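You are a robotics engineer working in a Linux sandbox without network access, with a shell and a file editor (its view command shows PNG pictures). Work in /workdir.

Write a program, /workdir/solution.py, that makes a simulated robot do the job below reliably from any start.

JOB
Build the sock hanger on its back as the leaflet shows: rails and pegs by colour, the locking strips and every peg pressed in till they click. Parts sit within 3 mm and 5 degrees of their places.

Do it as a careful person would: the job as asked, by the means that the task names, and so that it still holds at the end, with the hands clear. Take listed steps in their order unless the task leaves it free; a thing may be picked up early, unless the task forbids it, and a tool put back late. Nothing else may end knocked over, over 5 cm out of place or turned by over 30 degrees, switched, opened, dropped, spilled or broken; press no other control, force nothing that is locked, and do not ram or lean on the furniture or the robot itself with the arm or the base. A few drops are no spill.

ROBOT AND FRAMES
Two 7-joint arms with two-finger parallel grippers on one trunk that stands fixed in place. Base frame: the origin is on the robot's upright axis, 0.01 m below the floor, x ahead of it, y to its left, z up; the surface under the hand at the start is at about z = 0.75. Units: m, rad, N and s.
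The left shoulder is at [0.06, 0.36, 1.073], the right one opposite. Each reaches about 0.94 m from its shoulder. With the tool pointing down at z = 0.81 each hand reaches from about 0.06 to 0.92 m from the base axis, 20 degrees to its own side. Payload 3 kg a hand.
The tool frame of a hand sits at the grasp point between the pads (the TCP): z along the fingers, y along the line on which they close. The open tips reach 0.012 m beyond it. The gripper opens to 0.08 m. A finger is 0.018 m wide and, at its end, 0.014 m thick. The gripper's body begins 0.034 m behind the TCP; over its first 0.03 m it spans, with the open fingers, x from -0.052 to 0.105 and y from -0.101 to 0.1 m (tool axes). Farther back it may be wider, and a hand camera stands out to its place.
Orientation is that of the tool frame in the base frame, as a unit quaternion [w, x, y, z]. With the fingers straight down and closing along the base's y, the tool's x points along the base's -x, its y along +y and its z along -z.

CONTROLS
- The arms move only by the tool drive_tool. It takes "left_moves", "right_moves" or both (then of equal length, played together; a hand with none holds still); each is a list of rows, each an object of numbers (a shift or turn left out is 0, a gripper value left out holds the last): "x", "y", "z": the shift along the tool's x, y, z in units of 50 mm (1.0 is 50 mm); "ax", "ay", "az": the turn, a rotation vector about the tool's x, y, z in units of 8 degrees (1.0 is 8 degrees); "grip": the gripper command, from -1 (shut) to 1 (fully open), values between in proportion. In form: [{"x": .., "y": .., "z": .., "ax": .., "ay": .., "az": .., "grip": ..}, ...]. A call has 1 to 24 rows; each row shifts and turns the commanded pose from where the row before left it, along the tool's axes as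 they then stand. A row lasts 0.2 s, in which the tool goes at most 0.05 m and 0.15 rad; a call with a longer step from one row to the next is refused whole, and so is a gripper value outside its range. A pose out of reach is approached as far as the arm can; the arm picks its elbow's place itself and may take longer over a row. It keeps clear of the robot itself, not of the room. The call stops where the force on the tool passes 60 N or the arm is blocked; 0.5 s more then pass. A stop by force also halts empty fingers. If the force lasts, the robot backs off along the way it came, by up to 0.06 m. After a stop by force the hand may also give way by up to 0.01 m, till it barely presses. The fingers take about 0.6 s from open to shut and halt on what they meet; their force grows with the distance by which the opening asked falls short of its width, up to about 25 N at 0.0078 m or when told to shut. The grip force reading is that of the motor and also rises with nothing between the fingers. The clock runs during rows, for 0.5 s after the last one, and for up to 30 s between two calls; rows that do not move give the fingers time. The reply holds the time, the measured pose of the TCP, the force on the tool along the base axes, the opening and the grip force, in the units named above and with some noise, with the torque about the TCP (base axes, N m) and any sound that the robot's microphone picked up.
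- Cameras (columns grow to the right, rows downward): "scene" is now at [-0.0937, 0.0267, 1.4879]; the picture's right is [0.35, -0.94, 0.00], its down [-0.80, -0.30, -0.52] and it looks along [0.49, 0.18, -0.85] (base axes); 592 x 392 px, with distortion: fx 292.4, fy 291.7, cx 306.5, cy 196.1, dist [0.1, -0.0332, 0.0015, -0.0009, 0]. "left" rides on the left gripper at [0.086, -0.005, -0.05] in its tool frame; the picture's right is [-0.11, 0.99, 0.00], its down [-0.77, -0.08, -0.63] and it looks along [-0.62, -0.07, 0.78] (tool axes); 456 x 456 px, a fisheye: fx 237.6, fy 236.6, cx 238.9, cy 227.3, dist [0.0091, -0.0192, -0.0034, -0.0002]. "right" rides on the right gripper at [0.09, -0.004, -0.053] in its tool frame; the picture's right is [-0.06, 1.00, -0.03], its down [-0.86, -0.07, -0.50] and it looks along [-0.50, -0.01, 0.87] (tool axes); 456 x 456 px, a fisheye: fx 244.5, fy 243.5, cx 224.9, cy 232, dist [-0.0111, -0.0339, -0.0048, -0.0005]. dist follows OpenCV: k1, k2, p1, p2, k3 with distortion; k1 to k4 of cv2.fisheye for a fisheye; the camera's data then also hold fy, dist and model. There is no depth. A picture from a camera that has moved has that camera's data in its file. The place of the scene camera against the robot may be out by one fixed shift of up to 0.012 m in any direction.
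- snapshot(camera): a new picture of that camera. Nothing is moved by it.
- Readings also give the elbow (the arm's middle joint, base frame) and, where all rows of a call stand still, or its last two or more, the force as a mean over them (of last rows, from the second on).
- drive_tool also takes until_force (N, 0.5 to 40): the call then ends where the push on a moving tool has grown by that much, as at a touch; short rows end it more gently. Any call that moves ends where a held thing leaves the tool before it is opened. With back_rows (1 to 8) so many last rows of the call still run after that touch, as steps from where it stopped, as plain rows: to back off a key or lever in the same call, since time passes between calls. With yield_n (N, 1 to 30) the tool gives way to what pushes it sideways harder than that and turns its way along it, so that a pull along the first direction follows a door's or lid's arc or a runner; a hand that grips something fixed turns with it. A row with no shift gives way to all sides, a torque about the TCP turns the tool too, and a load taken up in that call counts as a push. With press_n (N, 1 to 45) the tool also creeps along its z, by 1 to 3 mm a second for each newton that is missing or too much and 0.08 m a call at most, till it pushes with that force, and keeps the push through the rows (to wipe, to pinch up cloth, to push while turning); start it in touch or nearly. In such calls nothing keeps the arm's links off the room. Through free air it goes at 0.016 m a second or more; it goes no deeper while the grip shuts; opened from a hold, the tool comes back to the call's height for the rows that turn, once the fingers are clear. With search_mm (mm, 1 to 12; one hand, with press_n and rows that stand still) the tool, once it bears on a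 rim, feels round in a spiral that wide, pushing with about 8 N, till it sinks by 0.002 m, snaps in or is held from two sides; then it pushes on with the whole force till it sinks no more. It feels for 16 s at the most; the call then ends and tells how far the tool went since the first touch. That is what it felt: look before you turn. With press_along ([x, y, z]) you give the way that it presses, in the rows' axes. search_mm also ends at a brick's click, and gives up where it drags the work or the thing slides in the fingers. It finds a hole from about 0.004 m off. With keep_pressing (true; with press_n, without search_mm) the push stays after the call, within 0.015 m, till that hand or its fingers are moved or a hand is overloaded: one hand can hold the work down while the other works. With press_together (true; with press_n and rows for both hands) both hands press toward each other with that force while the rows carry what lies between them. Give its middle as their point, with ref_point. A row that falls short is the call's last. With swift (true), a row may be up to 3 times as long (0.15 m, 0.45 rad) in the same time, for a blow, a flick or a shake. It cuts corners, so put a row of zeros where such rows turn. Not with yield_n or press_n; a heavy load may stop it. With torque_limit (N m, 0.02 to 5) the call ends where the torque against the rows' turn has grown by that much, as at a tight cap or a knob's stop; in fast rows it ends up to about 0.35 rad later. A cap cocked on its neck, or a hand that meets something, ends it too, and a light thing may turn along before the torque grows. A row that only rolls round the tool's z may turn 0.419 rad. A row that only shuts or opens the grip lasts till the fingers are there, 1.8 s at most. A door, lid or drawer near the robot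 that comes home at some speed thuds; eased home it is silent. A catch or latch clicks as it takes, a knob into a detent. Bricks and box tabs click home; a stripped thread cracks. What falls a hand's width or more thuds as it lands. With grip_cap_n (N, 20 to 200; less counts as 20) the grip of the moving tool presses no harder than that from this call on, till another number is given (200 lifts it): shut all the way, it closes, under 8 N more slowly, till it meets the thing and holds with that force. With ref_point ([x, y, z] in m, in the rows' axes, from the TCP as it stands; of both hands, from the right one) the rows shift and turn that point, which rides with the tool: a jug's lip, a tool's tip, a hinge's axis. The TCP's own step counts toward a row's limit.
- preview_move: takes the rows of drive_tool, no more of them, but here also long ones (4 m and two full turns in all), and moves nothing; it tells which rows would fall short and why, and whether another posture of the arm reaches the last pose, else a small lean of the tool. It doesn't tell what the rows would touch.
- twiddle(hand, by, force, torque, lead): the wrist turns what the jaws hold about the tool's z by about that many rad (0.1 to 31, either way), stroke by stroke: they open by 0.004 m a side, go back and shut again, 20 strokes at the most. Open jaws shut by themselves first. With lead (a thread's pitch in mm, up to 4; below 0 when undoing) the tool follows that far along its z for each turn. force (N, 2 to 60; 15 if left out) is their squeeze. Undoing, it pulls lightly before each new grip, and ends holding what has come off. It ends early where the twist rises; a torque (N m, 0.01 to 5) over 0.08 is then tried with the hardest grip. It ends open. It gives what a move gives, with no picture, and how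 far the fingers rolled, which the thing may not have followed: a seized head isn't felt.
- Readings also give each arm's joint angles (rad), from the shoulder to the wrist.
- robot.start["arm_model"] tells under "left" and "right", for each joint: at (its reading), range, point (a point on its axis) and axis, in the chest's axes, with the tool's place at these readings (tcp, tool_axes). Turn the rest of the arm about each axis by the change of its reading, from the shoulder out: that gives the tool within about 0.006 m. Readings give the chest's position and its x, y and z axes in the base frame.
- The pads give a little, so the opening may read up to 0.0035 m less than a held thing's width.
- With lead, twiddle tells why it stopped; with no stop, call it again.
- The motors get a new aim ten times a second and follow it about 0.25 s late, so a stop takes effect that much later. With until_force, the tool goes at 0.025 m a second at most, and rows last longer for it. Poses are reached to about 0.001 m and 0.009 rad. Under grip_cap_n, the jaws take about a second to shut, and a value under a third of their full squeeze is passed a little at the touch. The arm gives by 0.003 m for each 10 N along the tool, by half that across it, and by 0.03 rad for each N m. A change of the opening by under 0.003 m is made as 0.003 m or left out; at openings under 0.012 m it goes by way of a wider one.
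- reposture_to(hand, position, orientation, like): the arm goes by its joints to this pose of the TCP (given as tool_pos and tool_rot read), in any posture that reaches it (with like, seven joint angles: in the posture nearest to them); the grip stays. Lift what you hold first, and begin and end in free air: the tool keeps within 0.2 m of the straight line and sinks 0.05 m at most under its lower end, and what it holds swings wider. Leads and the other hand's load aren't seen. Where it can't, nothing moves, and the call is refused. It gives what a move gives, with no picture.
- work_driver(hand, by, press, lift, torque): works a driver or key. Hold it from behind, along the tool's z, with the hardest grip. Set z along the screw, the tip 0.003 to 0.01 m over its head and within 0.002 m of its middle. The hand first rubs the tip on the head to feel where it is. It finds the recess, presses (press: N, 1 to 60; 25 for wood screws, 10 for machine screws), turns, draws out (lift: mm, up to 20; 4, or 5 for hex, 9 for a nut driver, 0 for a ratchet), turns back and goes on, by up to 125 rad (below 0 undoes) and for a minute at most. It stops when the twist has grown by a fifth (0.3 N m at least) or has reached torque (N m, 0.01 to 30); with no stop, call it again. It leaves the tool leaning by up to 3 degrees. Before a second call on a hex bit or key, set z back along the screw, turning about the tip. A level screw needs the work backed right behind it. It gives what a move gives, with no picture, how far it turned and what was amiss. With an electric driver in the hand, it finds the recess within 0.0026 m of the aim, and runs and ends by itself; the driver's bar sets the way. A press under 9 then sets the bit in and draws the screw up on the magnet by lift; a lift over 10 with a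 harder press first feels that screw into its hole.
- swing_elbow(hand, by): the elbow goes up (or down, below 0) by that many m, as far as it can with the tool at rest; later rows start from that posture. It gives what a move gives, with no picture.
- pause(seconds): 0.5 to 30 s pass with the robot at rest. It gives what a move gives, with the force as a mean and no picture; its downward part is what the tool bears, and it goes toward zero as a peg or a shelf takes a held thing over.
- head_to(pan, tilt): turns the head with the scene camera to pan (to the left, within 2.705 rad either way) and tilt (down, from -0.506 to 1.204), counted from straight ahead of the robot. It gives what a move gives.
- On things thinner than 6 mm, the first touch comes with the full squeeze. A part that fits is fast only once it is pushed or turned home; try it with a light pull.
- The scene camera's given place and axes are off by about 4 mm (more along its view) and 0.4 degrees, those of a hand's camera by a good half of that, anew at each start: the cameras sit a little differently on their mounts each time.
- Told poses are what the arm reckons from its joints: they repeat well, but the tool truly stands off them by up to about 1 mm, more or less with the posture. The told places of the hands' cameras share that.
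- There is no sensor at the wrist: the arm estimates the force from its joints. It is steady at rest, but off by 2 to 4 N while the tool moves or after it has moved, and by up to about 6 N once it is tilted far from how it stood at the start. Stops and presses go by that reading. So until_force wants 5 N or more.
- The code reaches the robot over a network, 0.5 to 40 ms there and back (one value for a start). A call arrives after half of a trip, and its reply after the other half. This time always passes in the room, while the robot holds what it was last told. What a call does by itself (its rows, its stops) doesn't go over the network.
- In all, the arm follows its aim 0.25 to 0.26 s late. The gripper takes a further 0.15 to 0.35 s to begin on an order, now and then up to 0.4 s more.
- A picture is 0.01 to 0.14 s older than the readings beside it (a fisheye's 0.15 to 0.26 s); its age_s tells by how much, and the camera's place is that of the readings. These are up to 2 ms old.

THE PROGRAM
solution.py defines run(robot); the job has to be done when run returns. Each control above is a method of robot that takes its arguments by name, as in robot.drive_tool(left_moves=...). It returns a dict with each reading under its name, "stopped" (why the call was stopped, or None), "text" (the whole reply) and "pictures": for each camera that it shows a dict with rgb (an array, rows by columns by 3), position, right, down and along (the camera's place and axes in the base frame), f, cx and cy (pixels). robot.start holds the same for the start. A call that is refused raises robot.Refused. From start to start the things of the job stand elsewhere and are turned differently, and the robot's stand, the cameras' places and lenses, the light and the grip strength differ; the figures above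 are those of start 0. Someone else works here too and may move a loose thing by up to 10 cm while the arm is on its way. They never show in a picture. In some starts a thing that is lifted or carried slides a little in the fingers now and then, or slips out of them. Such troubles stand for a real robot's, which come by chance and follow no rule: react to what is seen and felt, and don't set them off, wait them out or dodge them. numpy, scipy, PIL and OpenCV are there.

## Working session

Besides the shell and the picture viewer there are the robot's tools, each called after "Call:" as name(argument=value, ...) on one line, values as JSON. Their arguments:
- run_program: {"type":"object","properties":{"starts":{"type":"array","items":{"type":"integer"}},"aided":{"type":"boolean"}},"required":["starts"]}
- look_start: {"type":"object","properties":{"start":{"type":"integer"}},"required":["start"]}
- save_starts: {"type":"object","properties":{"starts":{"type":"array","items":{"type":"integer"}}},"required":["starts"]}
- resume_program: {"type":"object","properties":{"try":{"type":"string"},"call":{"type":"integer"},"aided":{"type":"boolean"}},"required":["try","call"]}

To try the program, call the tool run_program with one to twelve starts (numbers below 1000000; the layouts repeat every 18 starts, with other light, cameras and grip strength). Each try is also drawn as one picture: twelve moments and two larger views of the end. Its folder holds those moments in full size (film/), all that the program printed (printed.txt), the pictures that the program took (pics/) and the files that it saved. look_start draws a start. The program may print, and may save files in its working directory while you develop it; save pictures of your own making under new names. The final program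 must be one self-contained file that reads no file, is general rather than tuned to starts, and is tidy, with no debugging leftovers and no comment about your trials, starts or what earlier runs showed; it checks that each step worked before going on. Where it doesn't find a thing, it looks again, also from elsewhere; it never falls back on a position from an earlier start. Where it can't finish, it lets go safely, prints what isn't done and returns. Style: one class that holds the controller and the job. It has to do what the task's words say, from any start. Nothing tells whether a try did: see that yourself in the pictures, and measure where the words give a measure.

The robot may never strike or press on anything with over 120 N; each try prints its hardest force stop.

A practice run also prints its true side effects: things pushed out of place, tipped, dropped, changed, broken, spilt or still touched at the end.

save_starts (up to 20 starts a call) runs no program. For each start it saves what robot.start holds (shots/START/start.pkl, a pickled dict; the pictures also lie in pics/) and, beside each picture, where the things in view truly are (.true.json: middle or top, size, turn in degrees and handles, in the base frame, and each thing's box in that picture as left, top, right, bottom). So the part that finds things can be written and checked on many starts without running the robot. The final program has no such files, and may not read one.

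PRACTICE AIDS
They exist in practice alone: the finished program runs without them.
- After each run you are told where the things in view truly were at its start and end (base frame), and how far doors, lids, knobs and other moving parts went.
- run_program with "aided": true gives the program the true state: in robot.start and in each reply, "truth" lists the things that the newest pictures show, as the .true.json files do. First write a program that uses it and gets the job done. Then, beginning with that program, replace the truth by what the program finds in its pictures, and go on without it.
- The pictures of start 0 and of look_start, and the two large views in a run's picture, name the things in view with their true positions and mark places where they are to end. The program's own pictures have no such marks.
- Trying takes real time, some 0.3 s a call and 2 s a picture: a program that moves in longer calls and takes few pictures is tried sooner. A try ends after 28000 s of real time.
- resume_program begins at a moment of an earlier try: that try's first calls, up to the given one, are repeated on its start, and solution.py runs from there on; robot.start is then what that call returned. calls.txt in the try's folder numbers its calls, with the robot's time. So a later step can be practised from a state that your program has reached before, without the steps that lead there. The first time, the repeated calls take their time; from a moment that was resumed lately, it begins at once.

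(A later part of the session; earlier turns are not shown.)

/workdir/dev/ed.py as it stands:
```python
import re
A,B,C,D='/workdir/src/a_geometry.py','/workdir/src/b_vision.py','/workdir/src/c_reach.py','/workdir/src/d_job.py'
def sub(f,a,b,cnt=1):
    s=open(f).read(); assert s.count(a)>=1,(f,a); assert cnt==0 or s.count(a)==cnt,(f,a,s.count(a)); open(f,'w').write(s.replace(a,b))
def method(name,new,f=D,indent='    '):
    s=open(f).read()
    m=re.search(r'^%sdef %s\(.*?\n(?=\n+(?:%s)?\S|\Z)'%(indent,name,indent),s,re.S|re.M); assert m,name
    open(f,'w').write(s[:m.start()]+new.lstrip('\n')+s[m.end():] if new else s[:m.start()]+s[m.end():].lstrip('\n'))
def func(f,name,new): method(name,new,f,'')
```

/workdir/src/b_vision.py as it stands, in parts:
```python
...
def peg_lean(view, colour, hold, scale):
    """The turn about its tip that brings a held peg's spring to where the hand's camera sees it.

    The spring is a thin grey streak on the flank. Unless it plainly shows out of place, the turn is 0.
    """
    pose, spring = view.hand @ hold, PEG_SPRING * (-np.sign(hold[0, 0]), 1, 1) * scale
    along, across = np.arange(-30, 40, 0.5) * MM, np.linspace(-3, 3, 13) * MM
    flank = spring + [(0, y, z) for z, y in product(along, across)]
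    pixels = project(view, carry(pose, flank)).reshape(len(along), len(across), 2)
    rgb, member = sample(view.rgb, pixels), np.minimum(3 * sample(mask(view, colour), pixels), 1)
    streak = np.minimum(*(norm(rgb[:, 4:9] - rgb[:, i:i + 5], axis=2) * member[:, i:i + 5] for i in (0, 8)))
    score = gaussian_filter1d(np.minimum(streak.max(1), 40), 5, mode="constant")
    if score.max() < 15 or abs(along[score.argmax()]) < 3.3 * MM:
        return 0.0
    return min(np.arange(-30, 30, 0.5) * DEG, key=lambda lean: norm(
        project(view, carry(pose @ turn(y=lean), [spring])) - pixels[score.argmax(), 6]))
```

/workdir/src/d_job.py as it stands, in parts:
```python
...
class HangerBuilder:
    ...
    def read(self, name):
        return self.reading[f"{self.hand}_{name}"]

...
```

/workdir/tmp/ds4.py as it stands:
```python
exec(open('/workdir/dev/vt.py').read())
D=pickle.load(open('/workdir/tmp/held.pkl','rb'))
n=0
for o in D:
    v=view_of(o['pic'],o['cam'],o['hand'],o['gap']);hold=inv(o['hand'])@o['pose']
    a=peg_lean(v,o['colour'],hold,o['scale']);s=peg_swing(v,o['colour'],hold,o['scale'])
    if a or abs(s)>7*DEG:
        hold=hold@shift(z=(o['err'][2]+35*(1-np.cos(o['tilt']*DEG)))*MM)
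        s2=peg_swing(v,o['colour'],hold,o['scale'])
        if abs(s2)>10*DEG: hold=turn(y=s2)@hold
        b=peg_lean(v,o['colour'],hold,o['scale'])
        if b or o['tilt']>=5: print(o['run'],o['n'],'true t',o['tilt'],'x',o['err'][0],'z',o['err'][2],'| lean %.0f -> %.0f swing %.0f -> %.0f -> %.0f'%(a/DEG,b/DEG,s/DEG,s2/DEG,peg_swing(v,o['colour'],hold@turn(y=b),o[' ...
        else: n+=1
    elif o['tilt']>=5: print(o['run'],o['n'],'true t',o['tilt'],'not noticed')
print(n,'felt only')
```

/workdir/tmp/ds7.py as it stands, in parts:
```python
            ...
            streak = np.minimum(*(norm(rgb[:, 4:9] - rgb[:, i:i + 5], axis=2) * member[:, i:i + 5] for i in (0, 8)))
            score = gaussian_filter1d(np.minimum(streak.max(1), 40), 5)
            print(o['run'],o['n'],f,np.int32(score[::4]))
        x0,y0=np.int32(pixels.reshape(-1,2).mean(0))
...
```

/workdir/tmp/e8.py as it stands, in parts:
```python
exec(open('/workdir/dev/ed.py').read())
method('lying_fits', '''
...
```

View /workdir/tmp/a.png

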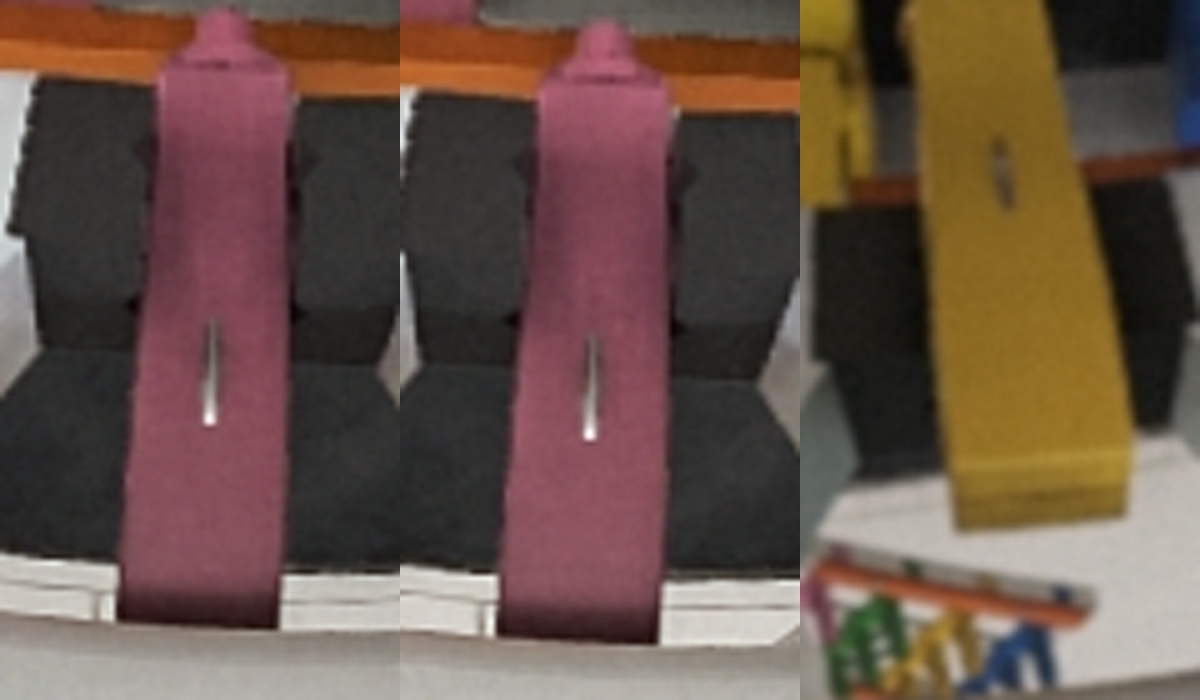

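```bash
cd /workdir && python3 - <<'EOF'
exec(open('dev/ed.py').read())
sub(B,"score = gaussian_filter1d(np.minimum(streak.max(1), 40), 5)\n","score = gaussian_filter1d(np.minimum(streak.max(1), 40), 5, mode=\"constant\")\n")
EOF
python3 tmp/ds4.py > tmp/o2.txt; diff tmp/o1.txt tmp/o2.txt; awk 'length>120' src/*.py
```

```text
15c15
< 047_start177 434 true t 24.0 x 7.2 z 0.4 | lean 0 -> 0 swing -25 -> -21 -> 1
---
> 047_start177 434 true t 24.0 x 7.2 z 0.4 | lean 0 -> -6 swing -25 -> -21 -> 0
20,21c20,21
< 053_start203 331 true t 11.0 x 7.2 z 1.2 | lean 20 -> 15 swing -4 -> -2 -> -1
< 053_start205 586 true t 5.0 x -2.6 z 3.7 | lean 29 -> -7 swing -6 -> -2 -> -1
---
> 053_start203 331 true t 11.0 x 7.2 z 1.2 | lean 17 -> 14 swing -4 -> -2 -> -1
> 053_start205 586 true t 5.0 x -2.6 z 3.7 | lean -16 -> -6 swing -6 -> -2 -> -1
27c27
< 055_start212 335 true t 6.0 not noticed
---
> 055_start212 335 true t 6.0 x 3.6 z -0.9 | lean 5 -> 0 swing -1 -> -2 -> -2
29c29
< 055_start214 242 true t 17.0 x 10.5 z 15.8 | lean 30 -> 17 swing -26 -> -6 -> -4
---
> 055_start214 242 true t 17.0 x 10.5 z 15.8 | lean 30 -> 20 swing -26 -> -6 -> -4
40c40
< 056_start214 462 true t 13.0 x -8.3 z -1.6 | lean -14 -> -16 swing -0 -> -1 -> -0
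---
> 056_start214 462 true t 13.0 x -8.3 z -1.6 | lean -15 -> -16 swing -0 -> -1 -> -0
44c44
< 056_start220 353 true t 14.0 not noticed
---
> 056_start220 353 true t 14.0 x -8.8 z -0.7 | lean -14 -> -14 swing 2 -> 3 -> 2
```

```bash
cd /workdir && cat src/c_reach.py; sed -n 1,330p src/d_job.py
```

```text
# ---------------------------------------------------------------- the arms

HANDS = ("left", "right")
SIDE = {"left": 1, "right": -1}
ROW_KEYS, ROW_UNITS = ("x", "y", "z", "ax", "ay", "az"), spread(50, 50, 50, 8, 8, 8)
FULLY_OPEN = 80 * MM
SHORTEST_SPAN, LONGEST_SPAN = 0.2126, 0.7194


def shoulder(hand):
    return np.array([0.06, 0.36 * SIDE[hand], 1.073])


def bearing(hand, pose):
    x, y, _ = pose[:3, 3] - shoulder(hand)
    return np.arctan2(y, x)


def wrist_span(hand, pose):
    """The distance from the shoulder to the wrist with the hand at this pose."""
    x, y, z = carry(inv(pose), shoulder(hand))
    return np.hypot(np.hypot(x, y) - 0.088, z - 0.207)


def wrist_roll(hand, pose):
    """About how far the last joint stands from the middle of its range."""
    return wrap(heading(pose) - bearing(hand, pose) + SIDE[hand] * 45 * DEG)


def reach_margin(hand, pose):
    span = wrist_span(hand, pose)
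    return min(LONGEST_SPAN - span, span - SHORTEST_SPAN, 0.1 * (2.55 - abs(wrist_roll(hand, pose))))


def within_reach(hand, pose, margin=3 * MM):
    """The pose, shifted toward or away from the shoulder as far as the arm needs."""
    outward = np.array([np.cos(bearing(hand, pose)), np.sin(bearing(hand, pose))])
    for _ in range(6):
        span = wrist_span(hand, pose)
        pose = shift(*outward * (np.clip(span, SHORTEST_SPAN + margin, LONGEST_SPAN - margin) - span)) @ pose
    return pose


def straight(start, end, stride):
    """The poses after start on the straight way to end, each within one row of the last."""
    six = untwist(inv(start) @ end)
    count = int(max(norm(six[:3]) / stride, norm(six[3:]) / 0.14)) + 1
    return [start @ twist(six * (i + 1) / count) for i in range(count)]


def sweep(hand, start, end):
    """Poses from start to end that turn the hand the way round that its wrist allows."""
    angle = (wrist_roll(hand, end) - wrist_roll(hand, start)) + (bearing(hand, end) - bearing(hand, start))
    first, last = (np.r_[pose[:3, 3], untwist(pose @ turn(z=-heading(pose)))[3:]] for pose in (start, end))
    count = int(max(norm((last - first)[:3]) / 0.04, (abs(angle) + norm((last - first)[3:])) / 0.135)) + 2
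    return [twist(first + (last - first) * s) @ turn(z=heading(start) + angle * s)
            for s in np.linspace(0, 1, count)]


def run_in(goal):
    """The last two poses of a way. The arm rounds off small steps, so the last one is kept large."""
    return [raised(goal, 5 * MM) @ turn(x=1.5 * DEG), goal]


# ---------------------------------------------------------------- the job

def grips(tips, offsets=(0,), pitch=0, roll=0, yaws=(0, 180)):
    """A choice of grips, in mm and degrees. `tips` maps the fingertips' height over the underside to a cost."""
    return Record(tips=tips, offsets=offsets, pitches=range(-pitch, pitch + 1, 4),
                  rolls=range(-roll, roll + 1, 6), yaws=np.array(yaws) * DEG)


GRIPS = {
    "rail": grips({3: 0, 5.5: 0.3}, range(-75, 76, 15), 12, 12),
    "strip": grips({3: 0}, range(-100, 101, 20), 12, 12),
    "peg": grips({34: 0, 41: 1.5, 48: 4}, pitch=16),
}
GRIPS_TO_PASS_ON = {  # these leave room for the other hand
    "rail": grips({3: 0}, (-30, -45, -60), roll=12),
    "strip": grips({4: 0}, (-20, -40, -60, -80), roll=12),
    "peg": grips({2.5: 0}, (-16,), yaws=(0,)),
}
GRIPS_TO_FETCH = {**GRIPS, "peg": grips({2.5: 0, 5: 1, 7.5: 3, 12: 5}, (-16, 0, 12, 24), 36, 12,
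                                        [end + skew for end in (0, 180) for skew in (0, 20, -20, 40, -40)])}
PLAIN_GRIPS = {kind: grips(choice.tips, choice.offsets) for kind, choice in GRIPS_TO_FETCH.items()}
RESTS = {"rail": (0, 128, -128), "strip": (0, 45, -45)}  # where a bar can lie across the frame, in mm
ENTRY = {"rail": FRAME_TOP - SLOT_FLOOR, "strip": STUD_HEIGHT, "peg": STEM}  # how deep a part goes in
CALIBRATION_VIEWS = ((0.21, 0, 0, -8), (0.13, 0, -75, 20), (0.11, -0.08, 0, 0),  # height, aside, yaw and pitch
                     (0.11, 0.08, 0, 0), (0.13, 0, 75, 20), (0.08, 0, 20, -12))
ON_TABLE = spread(4, 4, 1, 0.2, 0.2, 2)
ROUGHLY = spread(8, 8, 1, 0.2, 0.2, 3), (12, 8, 5, 3, 2)
UPRIGHT = Record(turns=[turn(z=yaw * DEG) for yaw in range(0, 180, 30)],
                 loose=spread(0.2, 0.2, 0.1, 0.1, 0.1, 15), radii=(3, 2, 2))
LEANING = Record(turns=[turn(y=y * DEG) for y in (0, 8, -8, 16, -16)] + [turn(x=x * DEG) for x in (11, -11)],
                 loose=spread(0.5, 0.5, 0.5, 5, 5, 8), radii=(8, 5, 3, 2, 2))
WIGGLE = np.array([(1, 1, 0), (1, -1, 0), (1, 0, 1), (1, 0, -1),
                   (-1, 0, -1), (-1, 0, 1), (-1, -1, 0), (-1, 1, 0), (0, 0, 0)])
NUDGES = [shift(x * MM / 2, y * MM) @ turn(y=-x / 92)  # half shift, half swing: they move a peg's tip by x and y mm
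          for x, y in ((0, 0), (0, 0), (1.6, 0), (-1.6, 0), (3.2, 0), (-3.2, 0), (0, 1.4), (0, -1.4),
                       (2, 1.4), (-2, -1.4), (2, -1.4), (-2, 1.4), (4.8, 0), (-4.8, 0))]
SAG = 28 * MM  # how far a part can slide down in the fingers and still be held
DOWN = 2.7 * MM  # how near its full depth a part is felt when it is in
LOOK_HEIGHT = 50 * MM
LIGHT_PUSH, FIRM_PUSH = 14, 49
MOST_GIVE = 60 * MM  # more than the arm yields under a firm push
GRIP_FORCE, PAD_GIVE = 42, 0.4 * MM
ASLANT, ASKEW = 3 * DEG, 25 * DEG  # the lean that is too much in a hole, and in the hand
SLIGHT, AWKWARD, BLOCKED = 3, 9, 60  # costs of a grip: no matter, worth a detour, not to be tried


def site(seat):
    """The pose of a part that is in the seat."""
    return seat.holder.pose @ seat.place


def cheapest(plans):
    return min(plans, key=lambda plan: plan.cost, default=Record(cost=np.inf))


class Stuck(Exception):
    """The job can't go on."""


class HangerBuilder:
    def __init__(self, robot):
        self.robot = robot
        self.reading = robot.start
        self.hand = None  # the hand at work; the other one is parked
        self.load = self.hold = None  # the part in that hand, and its pose there
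        self.mounts = dict.fromkeys((*HANDS, "scene"), np.eye(4))
        self.scale, self.table = 1.0, 0.745
        self.height_errors = {}  # by how much each calibrated arm reckons its hand too high
        self.frame, self.block = thing_of("frame", "white"), thing_of("block", "wood")
        self.leaflet, self.tin = thing_of("leaflet", "white"), thing_of("tin", "blue")
        self.rails = [thing_of("rail", colour) for colour in COLOURS]
        self.strips = [thing_of("strip", "orange", number) for number in (1, 2)]
        self.things = [self.frame, self.block, self.leaflet, self.tin, *self.rails, *self.strips]
        self.steps, self.stands = [], []  # the seats step by step, and the holes of the block
        self.ground = None  # an outline within which there surely is table
        self.clicked = False

    # ------------------------------------------------------------ what is where

    def group(self, base):
        return [base] + [thing for thing in self.things if thing.base is base]

    def others(self, *but):
        return [thing for thing in self.things if thing.pose is not None and thing not in but]

    def size(self, thing):
        return 1.0 if thing in (self.leaflet, self.tin) else self.scale

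    def solids(self, *but):
        return [(thing.pose, thing.shape.boxes * self.size(thing)) for thing in self.others(*but)]

    def obstacles(self, *but):
        return np.concatenate([np.zeros((0, 3))] + [carry(thing.pose, thing.shape.skin * self.size(thing))
                                                    for thing in self.others(*but)])

    def room(self, pose, gap, points):
        """How far each box of the hand is from the points and from the table."""
        boxes = hand_boxes(gap)
        lowest = (boxes * pose[2, :3]).min(1).sum(1) + pose[2, 3]
        return np.minimum(box_distance(points, pose, boxes), lowest - self.table)

    def note_pose(self, thing, pose):
        for rider in self.group(thing)[1:]:
            rider.pose = pose @ inv(thing.pose) @ rider.pose
        thing.pose = pose

    def note_seat(self, part, seat, pose):
        part.seat, part.base, part.pose = seat, seat and seat.base, pose

    def seat_in(self, holder, kind, colour, x, y, z, yaw=0.0):
        """A place for a part of this kind and colour. Seats, like things, are told apart by their names."""
        return Record(name=f"{holder.name} {x} {y}", holder=holder, kind=kind, colour=colour,
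                      base=self.block if holder is self.block else self.frame,
                      place=level(*np.array([x, y, z]) * self.scale, yaw))

    def over_frame(self, part):
        return np.all(abs(inv(self.frame.pose) @ part.pose)[:2, 3] / self.scale < FRAME_HALF)

    def free(self, seats, *but):
        return [seat for seat in seats if all(thing.seat is not seat for thing in self.others(*but))]

    def free_holes(self, part):
        """Where a peg may stand. In the rail of another colour it could snap in for good."""
        return [seat for seat in self.free(sum(self.steps[2:], self.stands))
                if seat.kind == part.kind and seat.colour in (None, part.colour)]

    # ------------------------------------------------------------ moving

    def read(self, name):
        return self.reading[f"{self.hand}_{name}"]

    def pose(self):
        pose = shift(*self.read("tool_pos"))
        pose[:3, :3] = Rotation.from_quat(np.roll(self.read("tool_rot"), -1)).as_matrix()
        return raised(pose @ TOOL_TO_HAND, -self.height_errors.get(self.hand, 0))

    def fell_short(self):
        return "out of reach" in self.reading["text"]

    def drive(self, way=(), gap=None, stride=45 * MM, still=0, **options):
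        """Moves the hand through the poses. Returns why it was stopped, or None."""
        poses = [self.pose()]
        for pose in way:
            poses += straight(poses[-1], pose, stride)
        tools = [pose @ TOOL_TO_HAND for pose in poses]
        rows = [dict(zip(ROW_KEYS, (untwist(inv(a) @ b) / ROW_UNITS).tolist())) for a, b in zip(tools, tools[1:])]
        rows += [{} for _ in range(still if rows else max(still, 1))]
        if gap is not None:
            rows[0]["grip"] = float(np.clip(2 * gap / FULLY_OPEN - 1, -1, 1))
        for first in range(0, len(rows), 24):
            self.reading = self.robot.drive_tool(**{f"{self.hand}_moves": rows[first:first + 24]}, **options)
            self.clicked |= any(sound in str(self.reading.get("heard")) for sound in ("snap", "click"))
            if self.reading["stopped"] or self.fell_short():
                break
        if self.load:
            self.load.pose = self.pose() @ self.hold
        return self.reading["stopped"]

    def lifted_clear(self, pose, points, gap):
        """The pose, raised till the hand and its load are well clear of the points."""
        points = points[norm(points[:, :2] - pose[:2, 3], axis=1) < 0.27]
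        while True:
            pose = within_reach(self.hand, pose)
            room = self.room(pose, gap, points).min()
            if self.load:
                boxes = self.load.shape.boxes * self.scale + np.array(box(8 * MM, 8 * MM, -SAG, 0.1))
                room = min(room, box_distance(points, pose @ self.hold, boxes).min())
            if room > 12 * MM:
                return pose
            pose = raised(pose, 5 * MM)

    def glide(self, goal, gap=None):
        """Goes to the goal as low as the things on the way allow."""
        points, goal = self.obstacles(self.load), within_reach(self.hand, goal)
        way = [self.lifted_clear(pose, points, max(gap or 0, self.read("finger_gap")))
               for pose in sweep(self.hand, self.pose(), goal)]
        heights = np.array([max(pose[2, 3], 0 if self.load else self.table + 0.11) for pose in way])
        heights = np.maximum.reduce([heights, np.r_[heights[1:], 0], np.r_[0, heights[:-1]]])
        heights = np.minimum(np.maximum.accumulate(heights), np.maximum.accumulate(heights[::-1])[::-1])
        way = [within_reach(self.hand, at_height(pose, z)) for pose, z in zip(way, heights)]
        stopped = self.drive(way + run_in(goal), gap, still=2)
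        if stopped and "left the tool" not in stopped:
            raise Stuck(f"the {self.hand} arm was stopped on its way")

    def travel(self, goal, gap=None):
        """Goes to the goal, by way of a better posture where a joint runs out of travel."""
        self.glide(goal, gap)
        if self.fell_short():
            self.unwind()
            self.glide(goal, gap)

    def square_up(self, pose):
        """Goes to a pose high over the table and brings the elbow back over the arm there."""
        self.glide(pose)
        quaternion = Rotation.from_matrix((pose @ TOOL_TO_HAND)[:3, :3]).as_quat()
        with suppress(self.robot.Refused):
            self.reading = self.robot.reposture_to(
                hand=self.hand, position=pose[:3, 3].tolist(), orientation=np.roll(quaternion, 1).tolist(),
                like=[float(heading(pose)), -0.4, 0.0, 2.5, 0.0, 1.0, 0.0])

    def unwind(self):
        self.square_up(level(*shoulder(self.hand), 10 * DEG * SIDE[self.hand]) @ shift(0.42, 0, -0.01))

    def park(self):
        self.square_up(level(*shoulder(self.hand), 65 * DEG * SIDE[self.hand]) @ shift(0.46, 0, -0.03))

    def use(self, hand):
        if self.hand not in (None, hand):
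            self.park()
        self.hand = hand

    # ------------------------------------------------------------ looking

    def look(self, camera=None):
        camera = camera or self.hand
        picture = self.robot.snapshot(camera=camera)["pictures"][camera]
        pose = raised(camera_pose(picture) @ self.mounts[camera], -self.height_errors.get(camera, 0))
        if camera == "scene":
            return view_of(picture, pose)
        return view_of(picture, pose, self.pose(), self.read("finger_gap"))

    def look_at(self, pose, height=0.15, aside=0.0, yaw=0, pitch=0):
        over = level(*pose[:2, 3], self.table + height, bearing(self.hand, pose) + yaw * DEG)
        self.travel(over @ shift(0.01, aside) @ turn(y=pitch * DEG), None if self.load else FULLY_OPEN)
        return self.look()

    def look_round(self, pose, height, turned):
        return [self.look_at(pose, height, 0, yaw + turned, abs(yaw) / 5) for yaw in (52, 0, -52)]

    def measure(self, thing, views, guess=None, loose=ON_TABLE, radii=(7, 4, 2.5, 2)):
        """Fits a thing, with all that sits in it, near where it is expected. Tells whether it is there."""
        group = self.group(thing)
        result = fit(group, thing.pose if guess is None else guess, views, self.size(thing), loose,
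                     self.solids(*group), radii)
        if thing in (self.frame, self.block):
            result.pose = level(*result.pose[:2, 3], self.table, heading(result.pose))
        seen = (result.share if thing.kind == "peg" else result.support) > 0.4
        if seen:
            self.note_pose(thing, result.pose)
        return seen

    def guesses(self, thing, views):
        """Poses on the table at which the views show the thing's outline."""
        colours = {thing.colour} | {member.colour for member in self.group(thing) if member.kind == "strip"}
        chart = top_map(views, colours, self.table + 0.7 * thing.shape.size[2], self.solids(*self.others(self.load)),
                        COLOURS if thing in (self.frame, self.block) else ())
        before = 0.0 if thing.pose is None else heading(thing.pose)
        poses = [level(x, y, self.table, before + wrap(yaw - before, np.pi)) for score, x, y, yaw
                 in matches(chart, thing.shape.boxes * self.size(thing), 4, thing is self.leaflet) if score > 0.35]
        twins = [other for other in self.others(thing) if (other.kind, other.colour) == (thing.kind, thing.colour)]
        return [pose for pose in poses if apart(pose, self.frame.pose)[0] < (0.9 if thing is self.tin else 0.72)
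                and all(apart(pose, twin.pose)[0] > 28 * MM for twin in twins)]

    def search(self, thing, views):
        """Finds a thing anywhere on the table. The views grow by those that this takes."""
        elsewhere, visits = [0.0, 0.25, 0.5, -0.25], []
        while len(visits) < 8:
            for guess in self.guesses(thing, views)[:2]:
                skin = carry(guess, thing.shape.skin[::5] * self.size(thing))
                near = [view for view in views if apart(view.pose, guess)[0] < 0.4]
                own = [view for place, view in visits if apart(guess, place)[0] < 40 * MM]
                if own or any(in_sight(view, skin).mean() > 0.85 for view in near):
                    choices = [view for view in views if view.hand is not None], own
                    if any(self.measure(thing, some, guess, *ROUGHLY) for some in choices):
                        return
                if not own:
                    views.append(self.look_at(guess))
                    visits.append((guess, views[-1]))
                    break
            else:
                if not elsewhere:
                    break
                place = shift(y=elsewhere.pop(0) * SIDE[self.hand]) @ self.frame.pose
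                views += [self.look_at(place, 0.22), self.look("scene")]
        raise Stuck(f"the {thing.name} is nowhere to be seen")

    # ------------------------------------------------------------ the survey

    def spot_frame(self, view):
        """Finds the frame before its size and the table's height are known."""
        chart = top_map([view], ["white"], self.table + FRAME_TOP / 2)
        (_, x, y, yaw), size = max((matches(chart, self.frame.shape.boxes * k, 1)[0], k)
                                   for k in (0.88, 0.94, 1.0, 1.06, 1.12))
        result = fit([self.frame], level(x, y, self.table, yaw), [view], size, spread(8, 8, 0.1, 0.3, 0.3, 3),
                     radii=(10, 7, 4, 2, 2), camera_loose=np.r_[np.full(6, 1e-6), 0.1])
        if result.support > 0.5:
            self.frame.pose, self.scale = result.pose, result.scale
        return result.support > 0.5

    def find_frame(self):
        pan, head_tilt = self.reading["head pan, tilt"]
        for turned in (0.0, 0.35, -0.35):
            if turned:
                self.reading = self.robot.head_to(pan=pan + turned, tilt=head_tilt)
            if self.spot_frame(self.look("scene")):
                return
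        raise Stuck("the frame is nowhere to be seen")

    def calibrate(self):
        """Fits the hand camera's mount, the kit's scale and the table's height to views of the frame."""
        camera_loose = np.r_[spread(1.6, 1.6, 3, 0.25, 0.25, 0.25), 0.06]
        for needed in (0.72, 0.6, 0.5):
            views = [self.look_at(self.frame.pose, *where) for where in CALIBRATION_VIEWS]
            for _ in filter(self.spot_frame, views):
                result = fit([self.frame], self.frame.pose, views, self.scale, spread(8, 8, 20, 0.2, 0.2, 3),
                             radii=(14, 10, 6, 3, 2, 2), camera_loose=camera_loose)
                if result.support > needed:
                    self.table = self.table if self.height_errors else result.pose[2, 3]
                    self.height_errors[self.hand] = error = result.pose[2, 3] - self.table
                    self.frame.pose = raised(result.pose, -error)
                    self.scale, self.mounts[self.hand] = result.scale, result.mount
                    for view in views:
                        view.pose = raised(view.pose @ result.mount, -error)
                    return views
        raise Stuck("the frame can't be measured")

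    def colour_at(self, points, views, solids=()):
        votes = [np.mean(np.concatenate([[0], *(sample(mask(view, colour), project(view, points))
                                                [in_sight(view, points, solids)] for view in views)]))
                 for colour in COLOURS]
        return COLOURS[np.argmax(votes)] if max(votes) > 0.3 else None

    def find_seats(self, views):
        """Lists the leaflet's steps. The marks on the frame's spine tell which rail goes where."""
        marks = [self.colour_at(carry(self.frame.pose, box_tops([box(4 * MM, 8 * MM, 0, 6 * MM, y=y)]) * self.scale),
                                views) for y in SLOT_Y]
        if set(marks) != set(COLOURS):
            raise Stuck("the colour marks on the frame can't be read")
```

```bash
cd /workdir && sed -n 331,720p src/d_job.py
```

```text
        self.steps = [
            [self.seat_in(self.frame, "rail", colour, 0, y, SLOT_FLOOR) for colour, y in zip(marks, SLOT_Y)],
            [self.seat_in(self.frame, "strip", "orange", x, 0, FRAME_TOP, np.pi / 2) for x in (BEAM_X, -BEAM_X)],
            *([self.seat_in(rail, "peg", rail.colour, x, 0, RAIL[2] - STEM) for x in HOLE_X] for rail in self.rails)]

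    def standing_fit(self, colour, seat, views, solids, posture=UPRIGHT, turned=UNTURNED):
        """The best fit of a peg that stands in the seat."""
        peg, start = thing_of("peg", colour), site(seat) @ turned
        fits = [fit([peg], start @ more, views, self.scale, posture.loose, solids, posture.radii)
                for more in posture.turns]
        best = max(fits, key=lambda result: result.share - tilt(inv(start) @ result.pose))
        return Record(**vars(best), shape=peg.shape, seat=seat)

    def pegs_in_block(self, views):
        solids = [(self.block.pose @ stand.place, SHAPES["peg"].boxes * self.scale) for stand in self.stands]
        for i, stand in enumerate(self.stands):
            around = solids[:i] + solids[i + 1:] + self.solids()
            colour = self.colour_at(carry(solids[i][0], [(0, 0, z * MM) for z in range(42, 63, 4)]), views, around)
            if colour:
                peg = thing_of("peg", colour, i + 1)
                self.note_seat(peg, stand, self.standing_fit(colour, stand, views, around).pose)
                yield peg

    def find_pegs(self, views):
        self.stands = [self.seat_in(self.block, "peg", None, x, y, BLOCK[2] - STEM) for x, y in BLOCK_HOLES]
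        for turned in (0, 20, -20):
            self.search(self.block, views)
            views = self.look_round(self.block.pose, 0.17, turned)
            pegs = list(self.pegs_in_block(views)) if self.measure(self.block, views) else []
            if sorted(peg.colour for peg in pegs) == sorted(COLOURS * len(HOLE_X)):
                self.things += pegs
                return
        raise Stuck("the pegs can't be made out")

    def survey(self):
        for hand in HANDS:
            self.use(hand)
        self.park()
        self.find_frame()
        overview = self.look("scene")
        self.find_pegs([overview, *self.calibrate()])
        self.tin.pose = next(iter(self.guesses(self.tin, [overview])), None)
        self.use("left")
        views = [self.look("scene"), *self.calibrate()]
        self.find_seats(views[1:])
        views += [self.look_at(shift(0.03, aside) @ self.frame.pose, 0.19) for aside in (0.26, 0.48)]
        for thing in (self.leaflet, *self.rails, *self.strips):
            self.search(thing, views)
        corners = np.concatenate([carry(pose, box_corners(boxes)) for pose, boxes in self.solids(self.tin)])
        self.ground = cv2.convexHull(np.float32(corners[:, :2]))

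    # ------------------------------------------------------------ choosing a grip

    def strain(self, hand, pose, gap, points):
        """A cost that grows as a pose gets hard to reach or comes close to other things."""
        reach = min(reach_margin(hand, pose), reach_margin(hand, raised(pose, 45 * MM)))
        if reach < 3 * MM:
            return np.inf
        room = self.room(pose, gap, points)
        shortfall = 1 - np.array([reach / (25 * MM), room[:4].min() / (14 * MM), room[4:].min() / (4 * MM)])
        return np.maximum(shortfall, 0) ** 3 @ (3, 8, 5) + 0.1 * abs(wrap(heading(pose) - bearing(hand, pose)))

    def jostles(self, part, start, end, points):
        """Whether moving the part between these poses would push it against one of the points, or under it."""
        column = part.shape.boxes * self.scale * (1, 1, 0) + np.array(box(0, 0, 4 * MM, 0.1))
        before, after = (box_distance(points, pose, column).min() for pose in (start, end))
        return after < min(before, 3 * MM) - 0.5 * MM

    def best_grip(self, part, seat=None, source=None, choices=GRIPS, ignoring=()):
        """The easiest way to take the part and, if a seat is given, to set it in there with the same hand."""
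        choice, boxes = choices[part.kind], part.shape.boxes * self.scale
        source = part.pose if source is None else source
        target = site(seat) if seat else source
        points, highest = self.obstacles(part, *ignoring), (part.shape.size[2] - 4 * MM) * self.scale
        here, there = (points[norm(points - pose[:3, 3], axis=1) < 0.24] for pose in (source, target))
        yaws = [yaw for yaw in choice.yaws if not self.jostles(part, source, source @ turn(z=wrap(yaw, np.pi)), here)]
        best = Record(cost=np.inf)
        for hand, tip, offset, pitch in sorted(product(HANDS, choice.tips, choice.offsets, choice.pitches),
                                               key=lambda option: abs(option[2]) / 30 + abs(option[3]) / 8):
            cost = abs(offset) / 30 + abs(pitch) / 8 + 0.3 * (hand != self.hand) + choice.tips[tip]
            if cost > best.cost:
                continue
            width = max(2 * high[1] for low, high in boxes if low[0] - 9 * MM < offset * MM < high[0] + 9 * MM)
            grip = shift(offset * MM, 0, (tip * self.scale + 12 + min(abs(pitch) / 8, 3)) * MM) @ turn(y=pitch * DEG)
            extra, end = min((self.strain(hand, target @ turn(z=end) @ grip, width + 8 * MM, there) if seat else 0, end)
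                             for end in (0, np.pi))
            for yaw, roll, play in product(yaws, choice.rolls, (18, 11, 6)):
                skew = abs(np.tan(yaw))
                total = cost + extra + abs(roll) / 4 + 3 * skew + 8 / play - 8 / 18
                gap = width + (play + 26 * skew) * MM
                rise = (gap / 2 + 10 * MM) * abs(roll) * DEG
                if total < best.cost and tip * MM * self.scale + rise < highest:
                    grasp = turn(z=yaw) @ raised(grip, rise) @ turn(x=roll * DEG)
                    total += self.strain(hand, source @ grasp, gap, here)
                    if total < best.cost:
                        best = Record(cost=total, seat=seat, hand=hand, grasp=grasp, gap=gap, turned=turn(z=end - yaw))
        return best

    def direct_plan(self, part, seats, source=None):
        return cheapest(self.best_grip(part, seat, source) for seat in seats)

    def plan_for(self, part, seats):
        """The next move of a part. A peg may have to be stood where the other hand can take it over."""
        plans = [self.direct_plan(part, seats)]
        if plans[0].cost > AWKWARD:
            for stand in self.free_holes(part):
                plans.append(self.best_grip(part, stand))
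                if plans[-1].cost < plans[0].cost:
                    plans[-1].cost += 2 + self.direct_plan(part, seats, site(stand)).cost
        return cheapest(plans)

    def onward_plan(self, seats):
        """The easiest of the seats for the part as it is held now."""
        points, gap = self.obstacles(self.load), self.width(self.load) + 8 * MM
        return cheapest(
            Record(cost=self.strain(self.hand, site(seat) @ turned @ inv(self.hold), gap, points),
                   seat=seat, turned=turned) for seat, turned in product(seats, EITHER_WAY))

    def plan_as_held(self, seats):
        """One of the seats, or else any hole, that the hand has room at with its load held as it is. May be None."""
        plans = (self.onward_plan(some) for some in (seats, self.free_holes(self.load)))
        return next((plan for plan in plans if plan.cost < AWKWARD and tilt(self.hold) < ASKEW), None)

    # ------------------------------------------------------------ handling a part

    def width(self, part):
        return part.shape.size[1] * self.scale

    def holding(self):
        return self.read("finger_gap") > 2.5 * MM and self.read("grasp_force") > 8

    def dropped(self):
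        return self.load is not None and not self.holding()

    def upright(self, peg):
        hole = site(peg.seat)
        return level(*hole[:3, 3], heading(peg.pose))

    def stance(self, peg, views, least):
        """The pose of a peg in its hole. It counts as upright unless it plainly leans by more than `least`."""
        turned = turn(*untwist(inv(site(peg.seat)) @ peg.pose)[3:])
        seen = self.standing_fit(peg.colour, peg.seat, views, self.solids(peg), LEANING, turned)
        pose = seen.pose if seen.share > 0.42 else peg.pose
        return pose if tilt(pose) > least else self.upright(peg)

    def take(self, part, plan):
        """Grips the part and lifts it. Tells whether it is in the hand."""
        if plan.cost > BLOCKED:
            raise Stuck(f"neither hand can get at the {part.name}")
        expected = part.pose
        self.use(plan.hand)
        self.travel(part.pose @ plan.grasp @ shift(z=LOOK_HEIGHT), plan.gap)
        views = [self.look()]
        if not self.measure(part.base or part, views):
            if part.base:
                self.search(part.base, [self.look_at(part.pose)])
            else:
                self.find_again(part)
            return False
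        if part.seat:
            part.pose = self.stance(part, views, 2 * ASLANT)
        if not close(part.pose, expected, 6 * MM, max(5 * DEG, tilt(expected) / 2)):
            return False
        self.drive(run_in(part.pose @ plan.grasp @ shift(z=38 * MM)))
        if self.close_on(part, part.pose @ plan.grasp, plan.gap):
            seat, self.load, part.base, part.seat = part.seat, part, None, None
            return self.draw_out(part, seat)
        self.find_again(part)
        if part.seat and any(close(part.pose @ turned, expected, 6 * MM, 25 * DEG) for turned in EITHER_WAY):
            part.pose = part.pose @ turn(z=np.pi / 2)  # the peg is in its place, so it stands crosswise
        return False

    def draw_out(self, part, seat):
        """Lifts the held part. Tells whether it came free: one that takes the frame along is put back."""
        resting, within = self.pose(), part.kind == "peg" and self.over_frame(part)
        self.lift(17 * MM)
        if not (within and self.holding()) or self.measure(self.frame, [self.look()]):
            return True
        self.touch(resting)
        self.note_seat(part, seat, part.pose)
        self.let_go(self.width(part) + 4 * MM)
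        views = self.look_round(part.pose, 0.13, 0)
        if not self.measure(self.frame, views, None, *ROUGHLY):
            self.search(self.frame, views)
        if seat:
            self.straighten(part, self.stance(part, views, 0))
        else:
            self.uncover(part)
        return False

    def close_on(self, part, grasp, gap):
        """Goes in to the grasp and shuts the fingers. Backs out again unless they meet the part.

        The width that they meet settles on which face a fallen part lies, except on a peg's tapered flanks.
        """
        self.drive([grasp], until_force=12)
        if apart(self.pose(), grasp)[0] < 4 * MM:
            self.drive(gap=0.0, grip_cap_n=GRIP_FORCE)
            faces = [part.shape] + [shape for shape in LYING[part.kind] if shape.righted and part.shape.righted]
            misfits = [abs(self.read("finger_gap") + PAD_GIVE - shape.size[1] * self.scale) for shape in faces]
            fitting, tapered = min(misfits) < 2 * MM, part.shape is LYING["peg"][1]
            if self.holding() and (fitting or tapered):
                part.shape = part.shape if tapered else faces[np.argmin(misfits)]
                self.hold = squared(inv(self.pose()) @ part.pose, part.shape.size[2] * self.scale)
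                return True
        self.let_go(gap)
        return False

    def let_go(self, gap, back=50 * MM):
        self.load = None
        self.drive(gap=gap)
        self.drive([self.pose() @ shift(z=back)], stride=20 * MM, still=2)

    def seen_in_hand(self, part, view):
        """The held part's pose. A long slide between the pads counts only where it is plain to see.

        A peg is seen edge on, so only its place across the pads is taken from its edges.
        """
        def fitted(guess, play):
            return fit([part], guess, [view], self.scale, spread(play, 0.7, play, 0.4, play, 1), (), (10, 6, 3, 2, 2))

        if part.kind == "peg":
            snug = fitted(part.pose, 0.1)
            return snug.pose if snug.share > 0.5 else part.pose
        snug, slid = fitted(part.pose, 0.7), fitted(part.pose, 5)
        if slid.support < 0.4:
            slid = max((fitted(self.pose() @ turn(y=pitch * DEG) @ self.hold @ shift(x * MM), 6)
                        for x, pitch in product(range(-96, 97, 12), (0, 8, -8, 16, -16))), key=merit)
        return slid.pose if merit(slid) > merit(snug) + 0.15 else snug.pose

    def home(self, plan):
        """The hand's pose with its load in the seat."""
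        return site(plan.seat) @ plan.turned @ inv(self.hold)

    def line_up(self, part, plan, aside=0.0):
        """Brings the held part over its seat and measures both in one view, which it returns."""
        holder, base = plan.seat.holder, plan.seat.base
        for _ in range(2):
            self.travel(raised(self.home(plan), LOOK_HEIGHT) @ shift(y=aside))
            if not self.holding():
                return None
            view, expected = self.look(), base.pose
            part.pose = self.seen_in_hand(part, view)
            self.hold = inv(self.pose()) @ part.pose
            if not self.measure(base, [view]):
                self.search(base, [self.look_at(base.pose, 0.2)])
            elif apart(base.pose, expected)[0] < 6 * MM:
                break
        if holder is not base:
            self.measure(holder, [view], loose=spread(0.5, 0.5, 0.02, 0.01, 0.01, 0.3), radii=(3, 2))
        return view

    def touch(self, home):
        """Lowers the hand till it meets something. Returns how high over home that is."""
        if not self.dropped():
            self.drive([raised(home, -SAG)], until_force=7)
        return self.pose()[2, 3] - home[2, 3]

    def push_in(self, home, snap=(0, 0)):
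        """Pushes straight down, then takes the push off. Returns how high over home the hand stayed.

        The push gets firm where it is resisted between the two heights of `snap`, and light again
        where that gives way before the part could slip in the fingers. The arm yields sideways
        under load, so every step also steers it back over the seat.
        """
        aim, limit = self.pose(), LIGHT_PUSH
        for _ in range(30):
            height, push = self.pose()[2, 3] - home[2, 3], self.read("wrist_force")[2]
            if snap[0] < height < snap[1] and push > 7:
                limit = FIRM_PUSH
            if self.clicked or push > limit or height < -SAG or self.dropped():
                break
            goal = raised(home, height - 2.5 * MM)
            aim = goal @ inv(self.pose()) @ aim
            if self.drive([goal], still=1) or apart(aim, self.pose())[0] > MOST_GIVE:
                aim = self.pose()
            if self.pose()[2, 3] < goal[2, 3] and push < 0.8 * self.read("grasp_force"):
                limit = LIGHT_PUSH
        self.drive([self.pose() @ inv(aim) @ self.pose()], stride=6 * MM)
        return height

    def press(self, home, snap=(0, 0)):
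        self.travel(raised(home, STEM + SAG), None if self.load else 0.0)
        self.touch(home)
        return self.push_in(home, snap)

    def lift(self, by):
        self.drive([raised(self.pose(), by)], stride=6 * MM)

    def has_turned(self, peg, plan, view, misses):
        """Corrects the hold on a peg that has moved in the fingers. Tells whether it has turned there.

        Where the peg shows out of place or has missed the hole, it is set down beside the hole.
        That tells how far it has slid; the rest is a swing of its tip or a lean of its top.
        """
        def swing():  # the tip doesn't stand out against the wooden block
            return 0.0 if plan.seat.holder is self.block else peg_swing(view, peg.colour, self.hold, self.scale)

        def lean():
            return peg_lean(view, peg.colour, self.hold, self.scale)

        before, beside = self.hold, self.home(plan) @ shift(y=6 * MM * self.scale)
        if misses % 3 == 1 or abs(swing()) > 7 * DEG or lean():
            self.hold = self.hold @ shift(z=STEM * self.scale - self.press(beside))
            if abs(swing()) > (6 if misses else 10) * DEG:
                self.hold = turn(y=swing()) @ self.hold
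            self.hold = self.hold @ turn(y=lean())
            self.lift(STEM)
        return apart(self.hold, before)[1] > ASLANT

    def seat_peg(self, peg, plan, firm, misses):
        """Puts the peg's stem into the hole. Tells whether it went in."""
        view, rim = self.line_up(peg, plan, 25 * MM), STEM * self.scale
        if not self.holding() or self.has_turned(peg, plan, view, misses) or not self.holding():
            return False
        home = self.home(plan) @ NUDGES[misses]
        snap = (-SAG if firm else 1.5 * MM, rim - 0.9 * MM) if plan.seat.colour == peg.colour else (0, 0)
        height = self.press(home, snap)
        for x in (0.9 * MM, -0.9 * MM):
            if DOWN < height < snap[1] and not self.clicked:  # jammed in the mouth of the hole
                self.drive([raised(home, height + 2 * MM) @ shift(x)])
                height = self.push_in(home @ shift(x), snap)
        if abs(height) < DOWN:
            self.hold = inv(raised(home, height)) @ self.home(plan) @ self.hold
        return abs(height) < DOWN

    def seat_bar(self, bar, plan):
        """Lays a rail or a strip into its seat, wiggling it if it catches. Tells whether it went in."""
        self.line_up(bar, plan)
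        home = self.home(plan)
        if self.holding():
            self.travel(raised(home, ENTRY[bar.kind] + SAG))
        for size in (2.5, 3.5, None):
            low = self.touch(home) < 4 * MM
            if not self.holding():
                break
            if low and (self.clicked or tilt(self.seen_in_hand(bar, self.look())) < 1.5 * DEG):
                return self.push_in(home) < DOWN
            if size:
                self.drive([bar.pose @ level(x * MM, y * MM, 0, 0.6 * yaw * DEG) @ inv(self.hold)
                            for x, y, yaw in size * WIGGLE], stride=3 * MM,
                           press_n=10, press_along=(-(home @ TOOL_TO_HAND)[2, :3]).tolist())
        return False

    def leave(self, part, plan):
        """Lets go of the part in its seat and draws the hand back."""
        self.note_seat(part, plan.seat, site(plan.seat) @ plan.turned)
        self.let_go(self.width(part) + 8 * MM)

    def press_home(self, strip):
        """Presses on the strip with the shut fingertips. Tells whether it clicked."""
        points = self.obstacles(strip)
        for x in (0, STUD_Y, -STUD_Y):
            tops = [strip.pose @ level(x * self.scale, 0, STRIP[2] * self.scale + 12 * MM, yaw * DEG)
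                    for yaw in range(0, 360, 45)]
            plan = cheapest(Record(cost=self.strain(hand, top, 0.0, points) + (hand != self.hand), hand=hand, top=top)
                            for hand, top in product(HANDS, tops))
            if not self.clicked and plan.cost < AWKWARD:
                self.use(plan.hand)
                self.press(plan.top, (-SAG, 5 * MM))
                self.lift(SAG)
        return self.clicked

    def straighten(self, peg, leaning):
        """Grips a peg as it leans in its hole and presses it upright, firmly if it has yet to click."""
        upright, peg.pose = self.upright(peg), leaning
        plan = self.best_grip(peg)
        if plan.cost < BLOCKED:
            self.use(plan.hand)
            self.travel(leaning @ plan.grasp @ shift(z=LOOK_HEIGHT), plan.gap)
            self.clicked = False
            if self.close_on(peg, leaning @ plan.grasp, plan.gap):
                self.push_in(upright @ plan.grasp, (0, 0) if peg.done else (-SAG, STEM))
                self.let_go(plan.gap)
            peg.done |= self.clicked
        peg.pose = upright

    def check_row(self, seats):
        """Looks at a finished row of pegs from the side, and straightens those that lean."""
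        for turned in (0, 10, -10):
            views = self.look_round(seats[0].holder.pose, 0.13, turned)
            if self.measure(self.frame, views):
                stances = [(peg, self.stance(peg, views, ASLANT)) for peg in self.things if peg.seat in seats]
                leaning = [(peg, pose) for peg, pose in stances if tilt(pose) > ASLANT]
                for peg, pose in leaning:
                    self.straighten(peg, pose)
                if not leaning:
                    return

    def lies_flush(self, rail):
```

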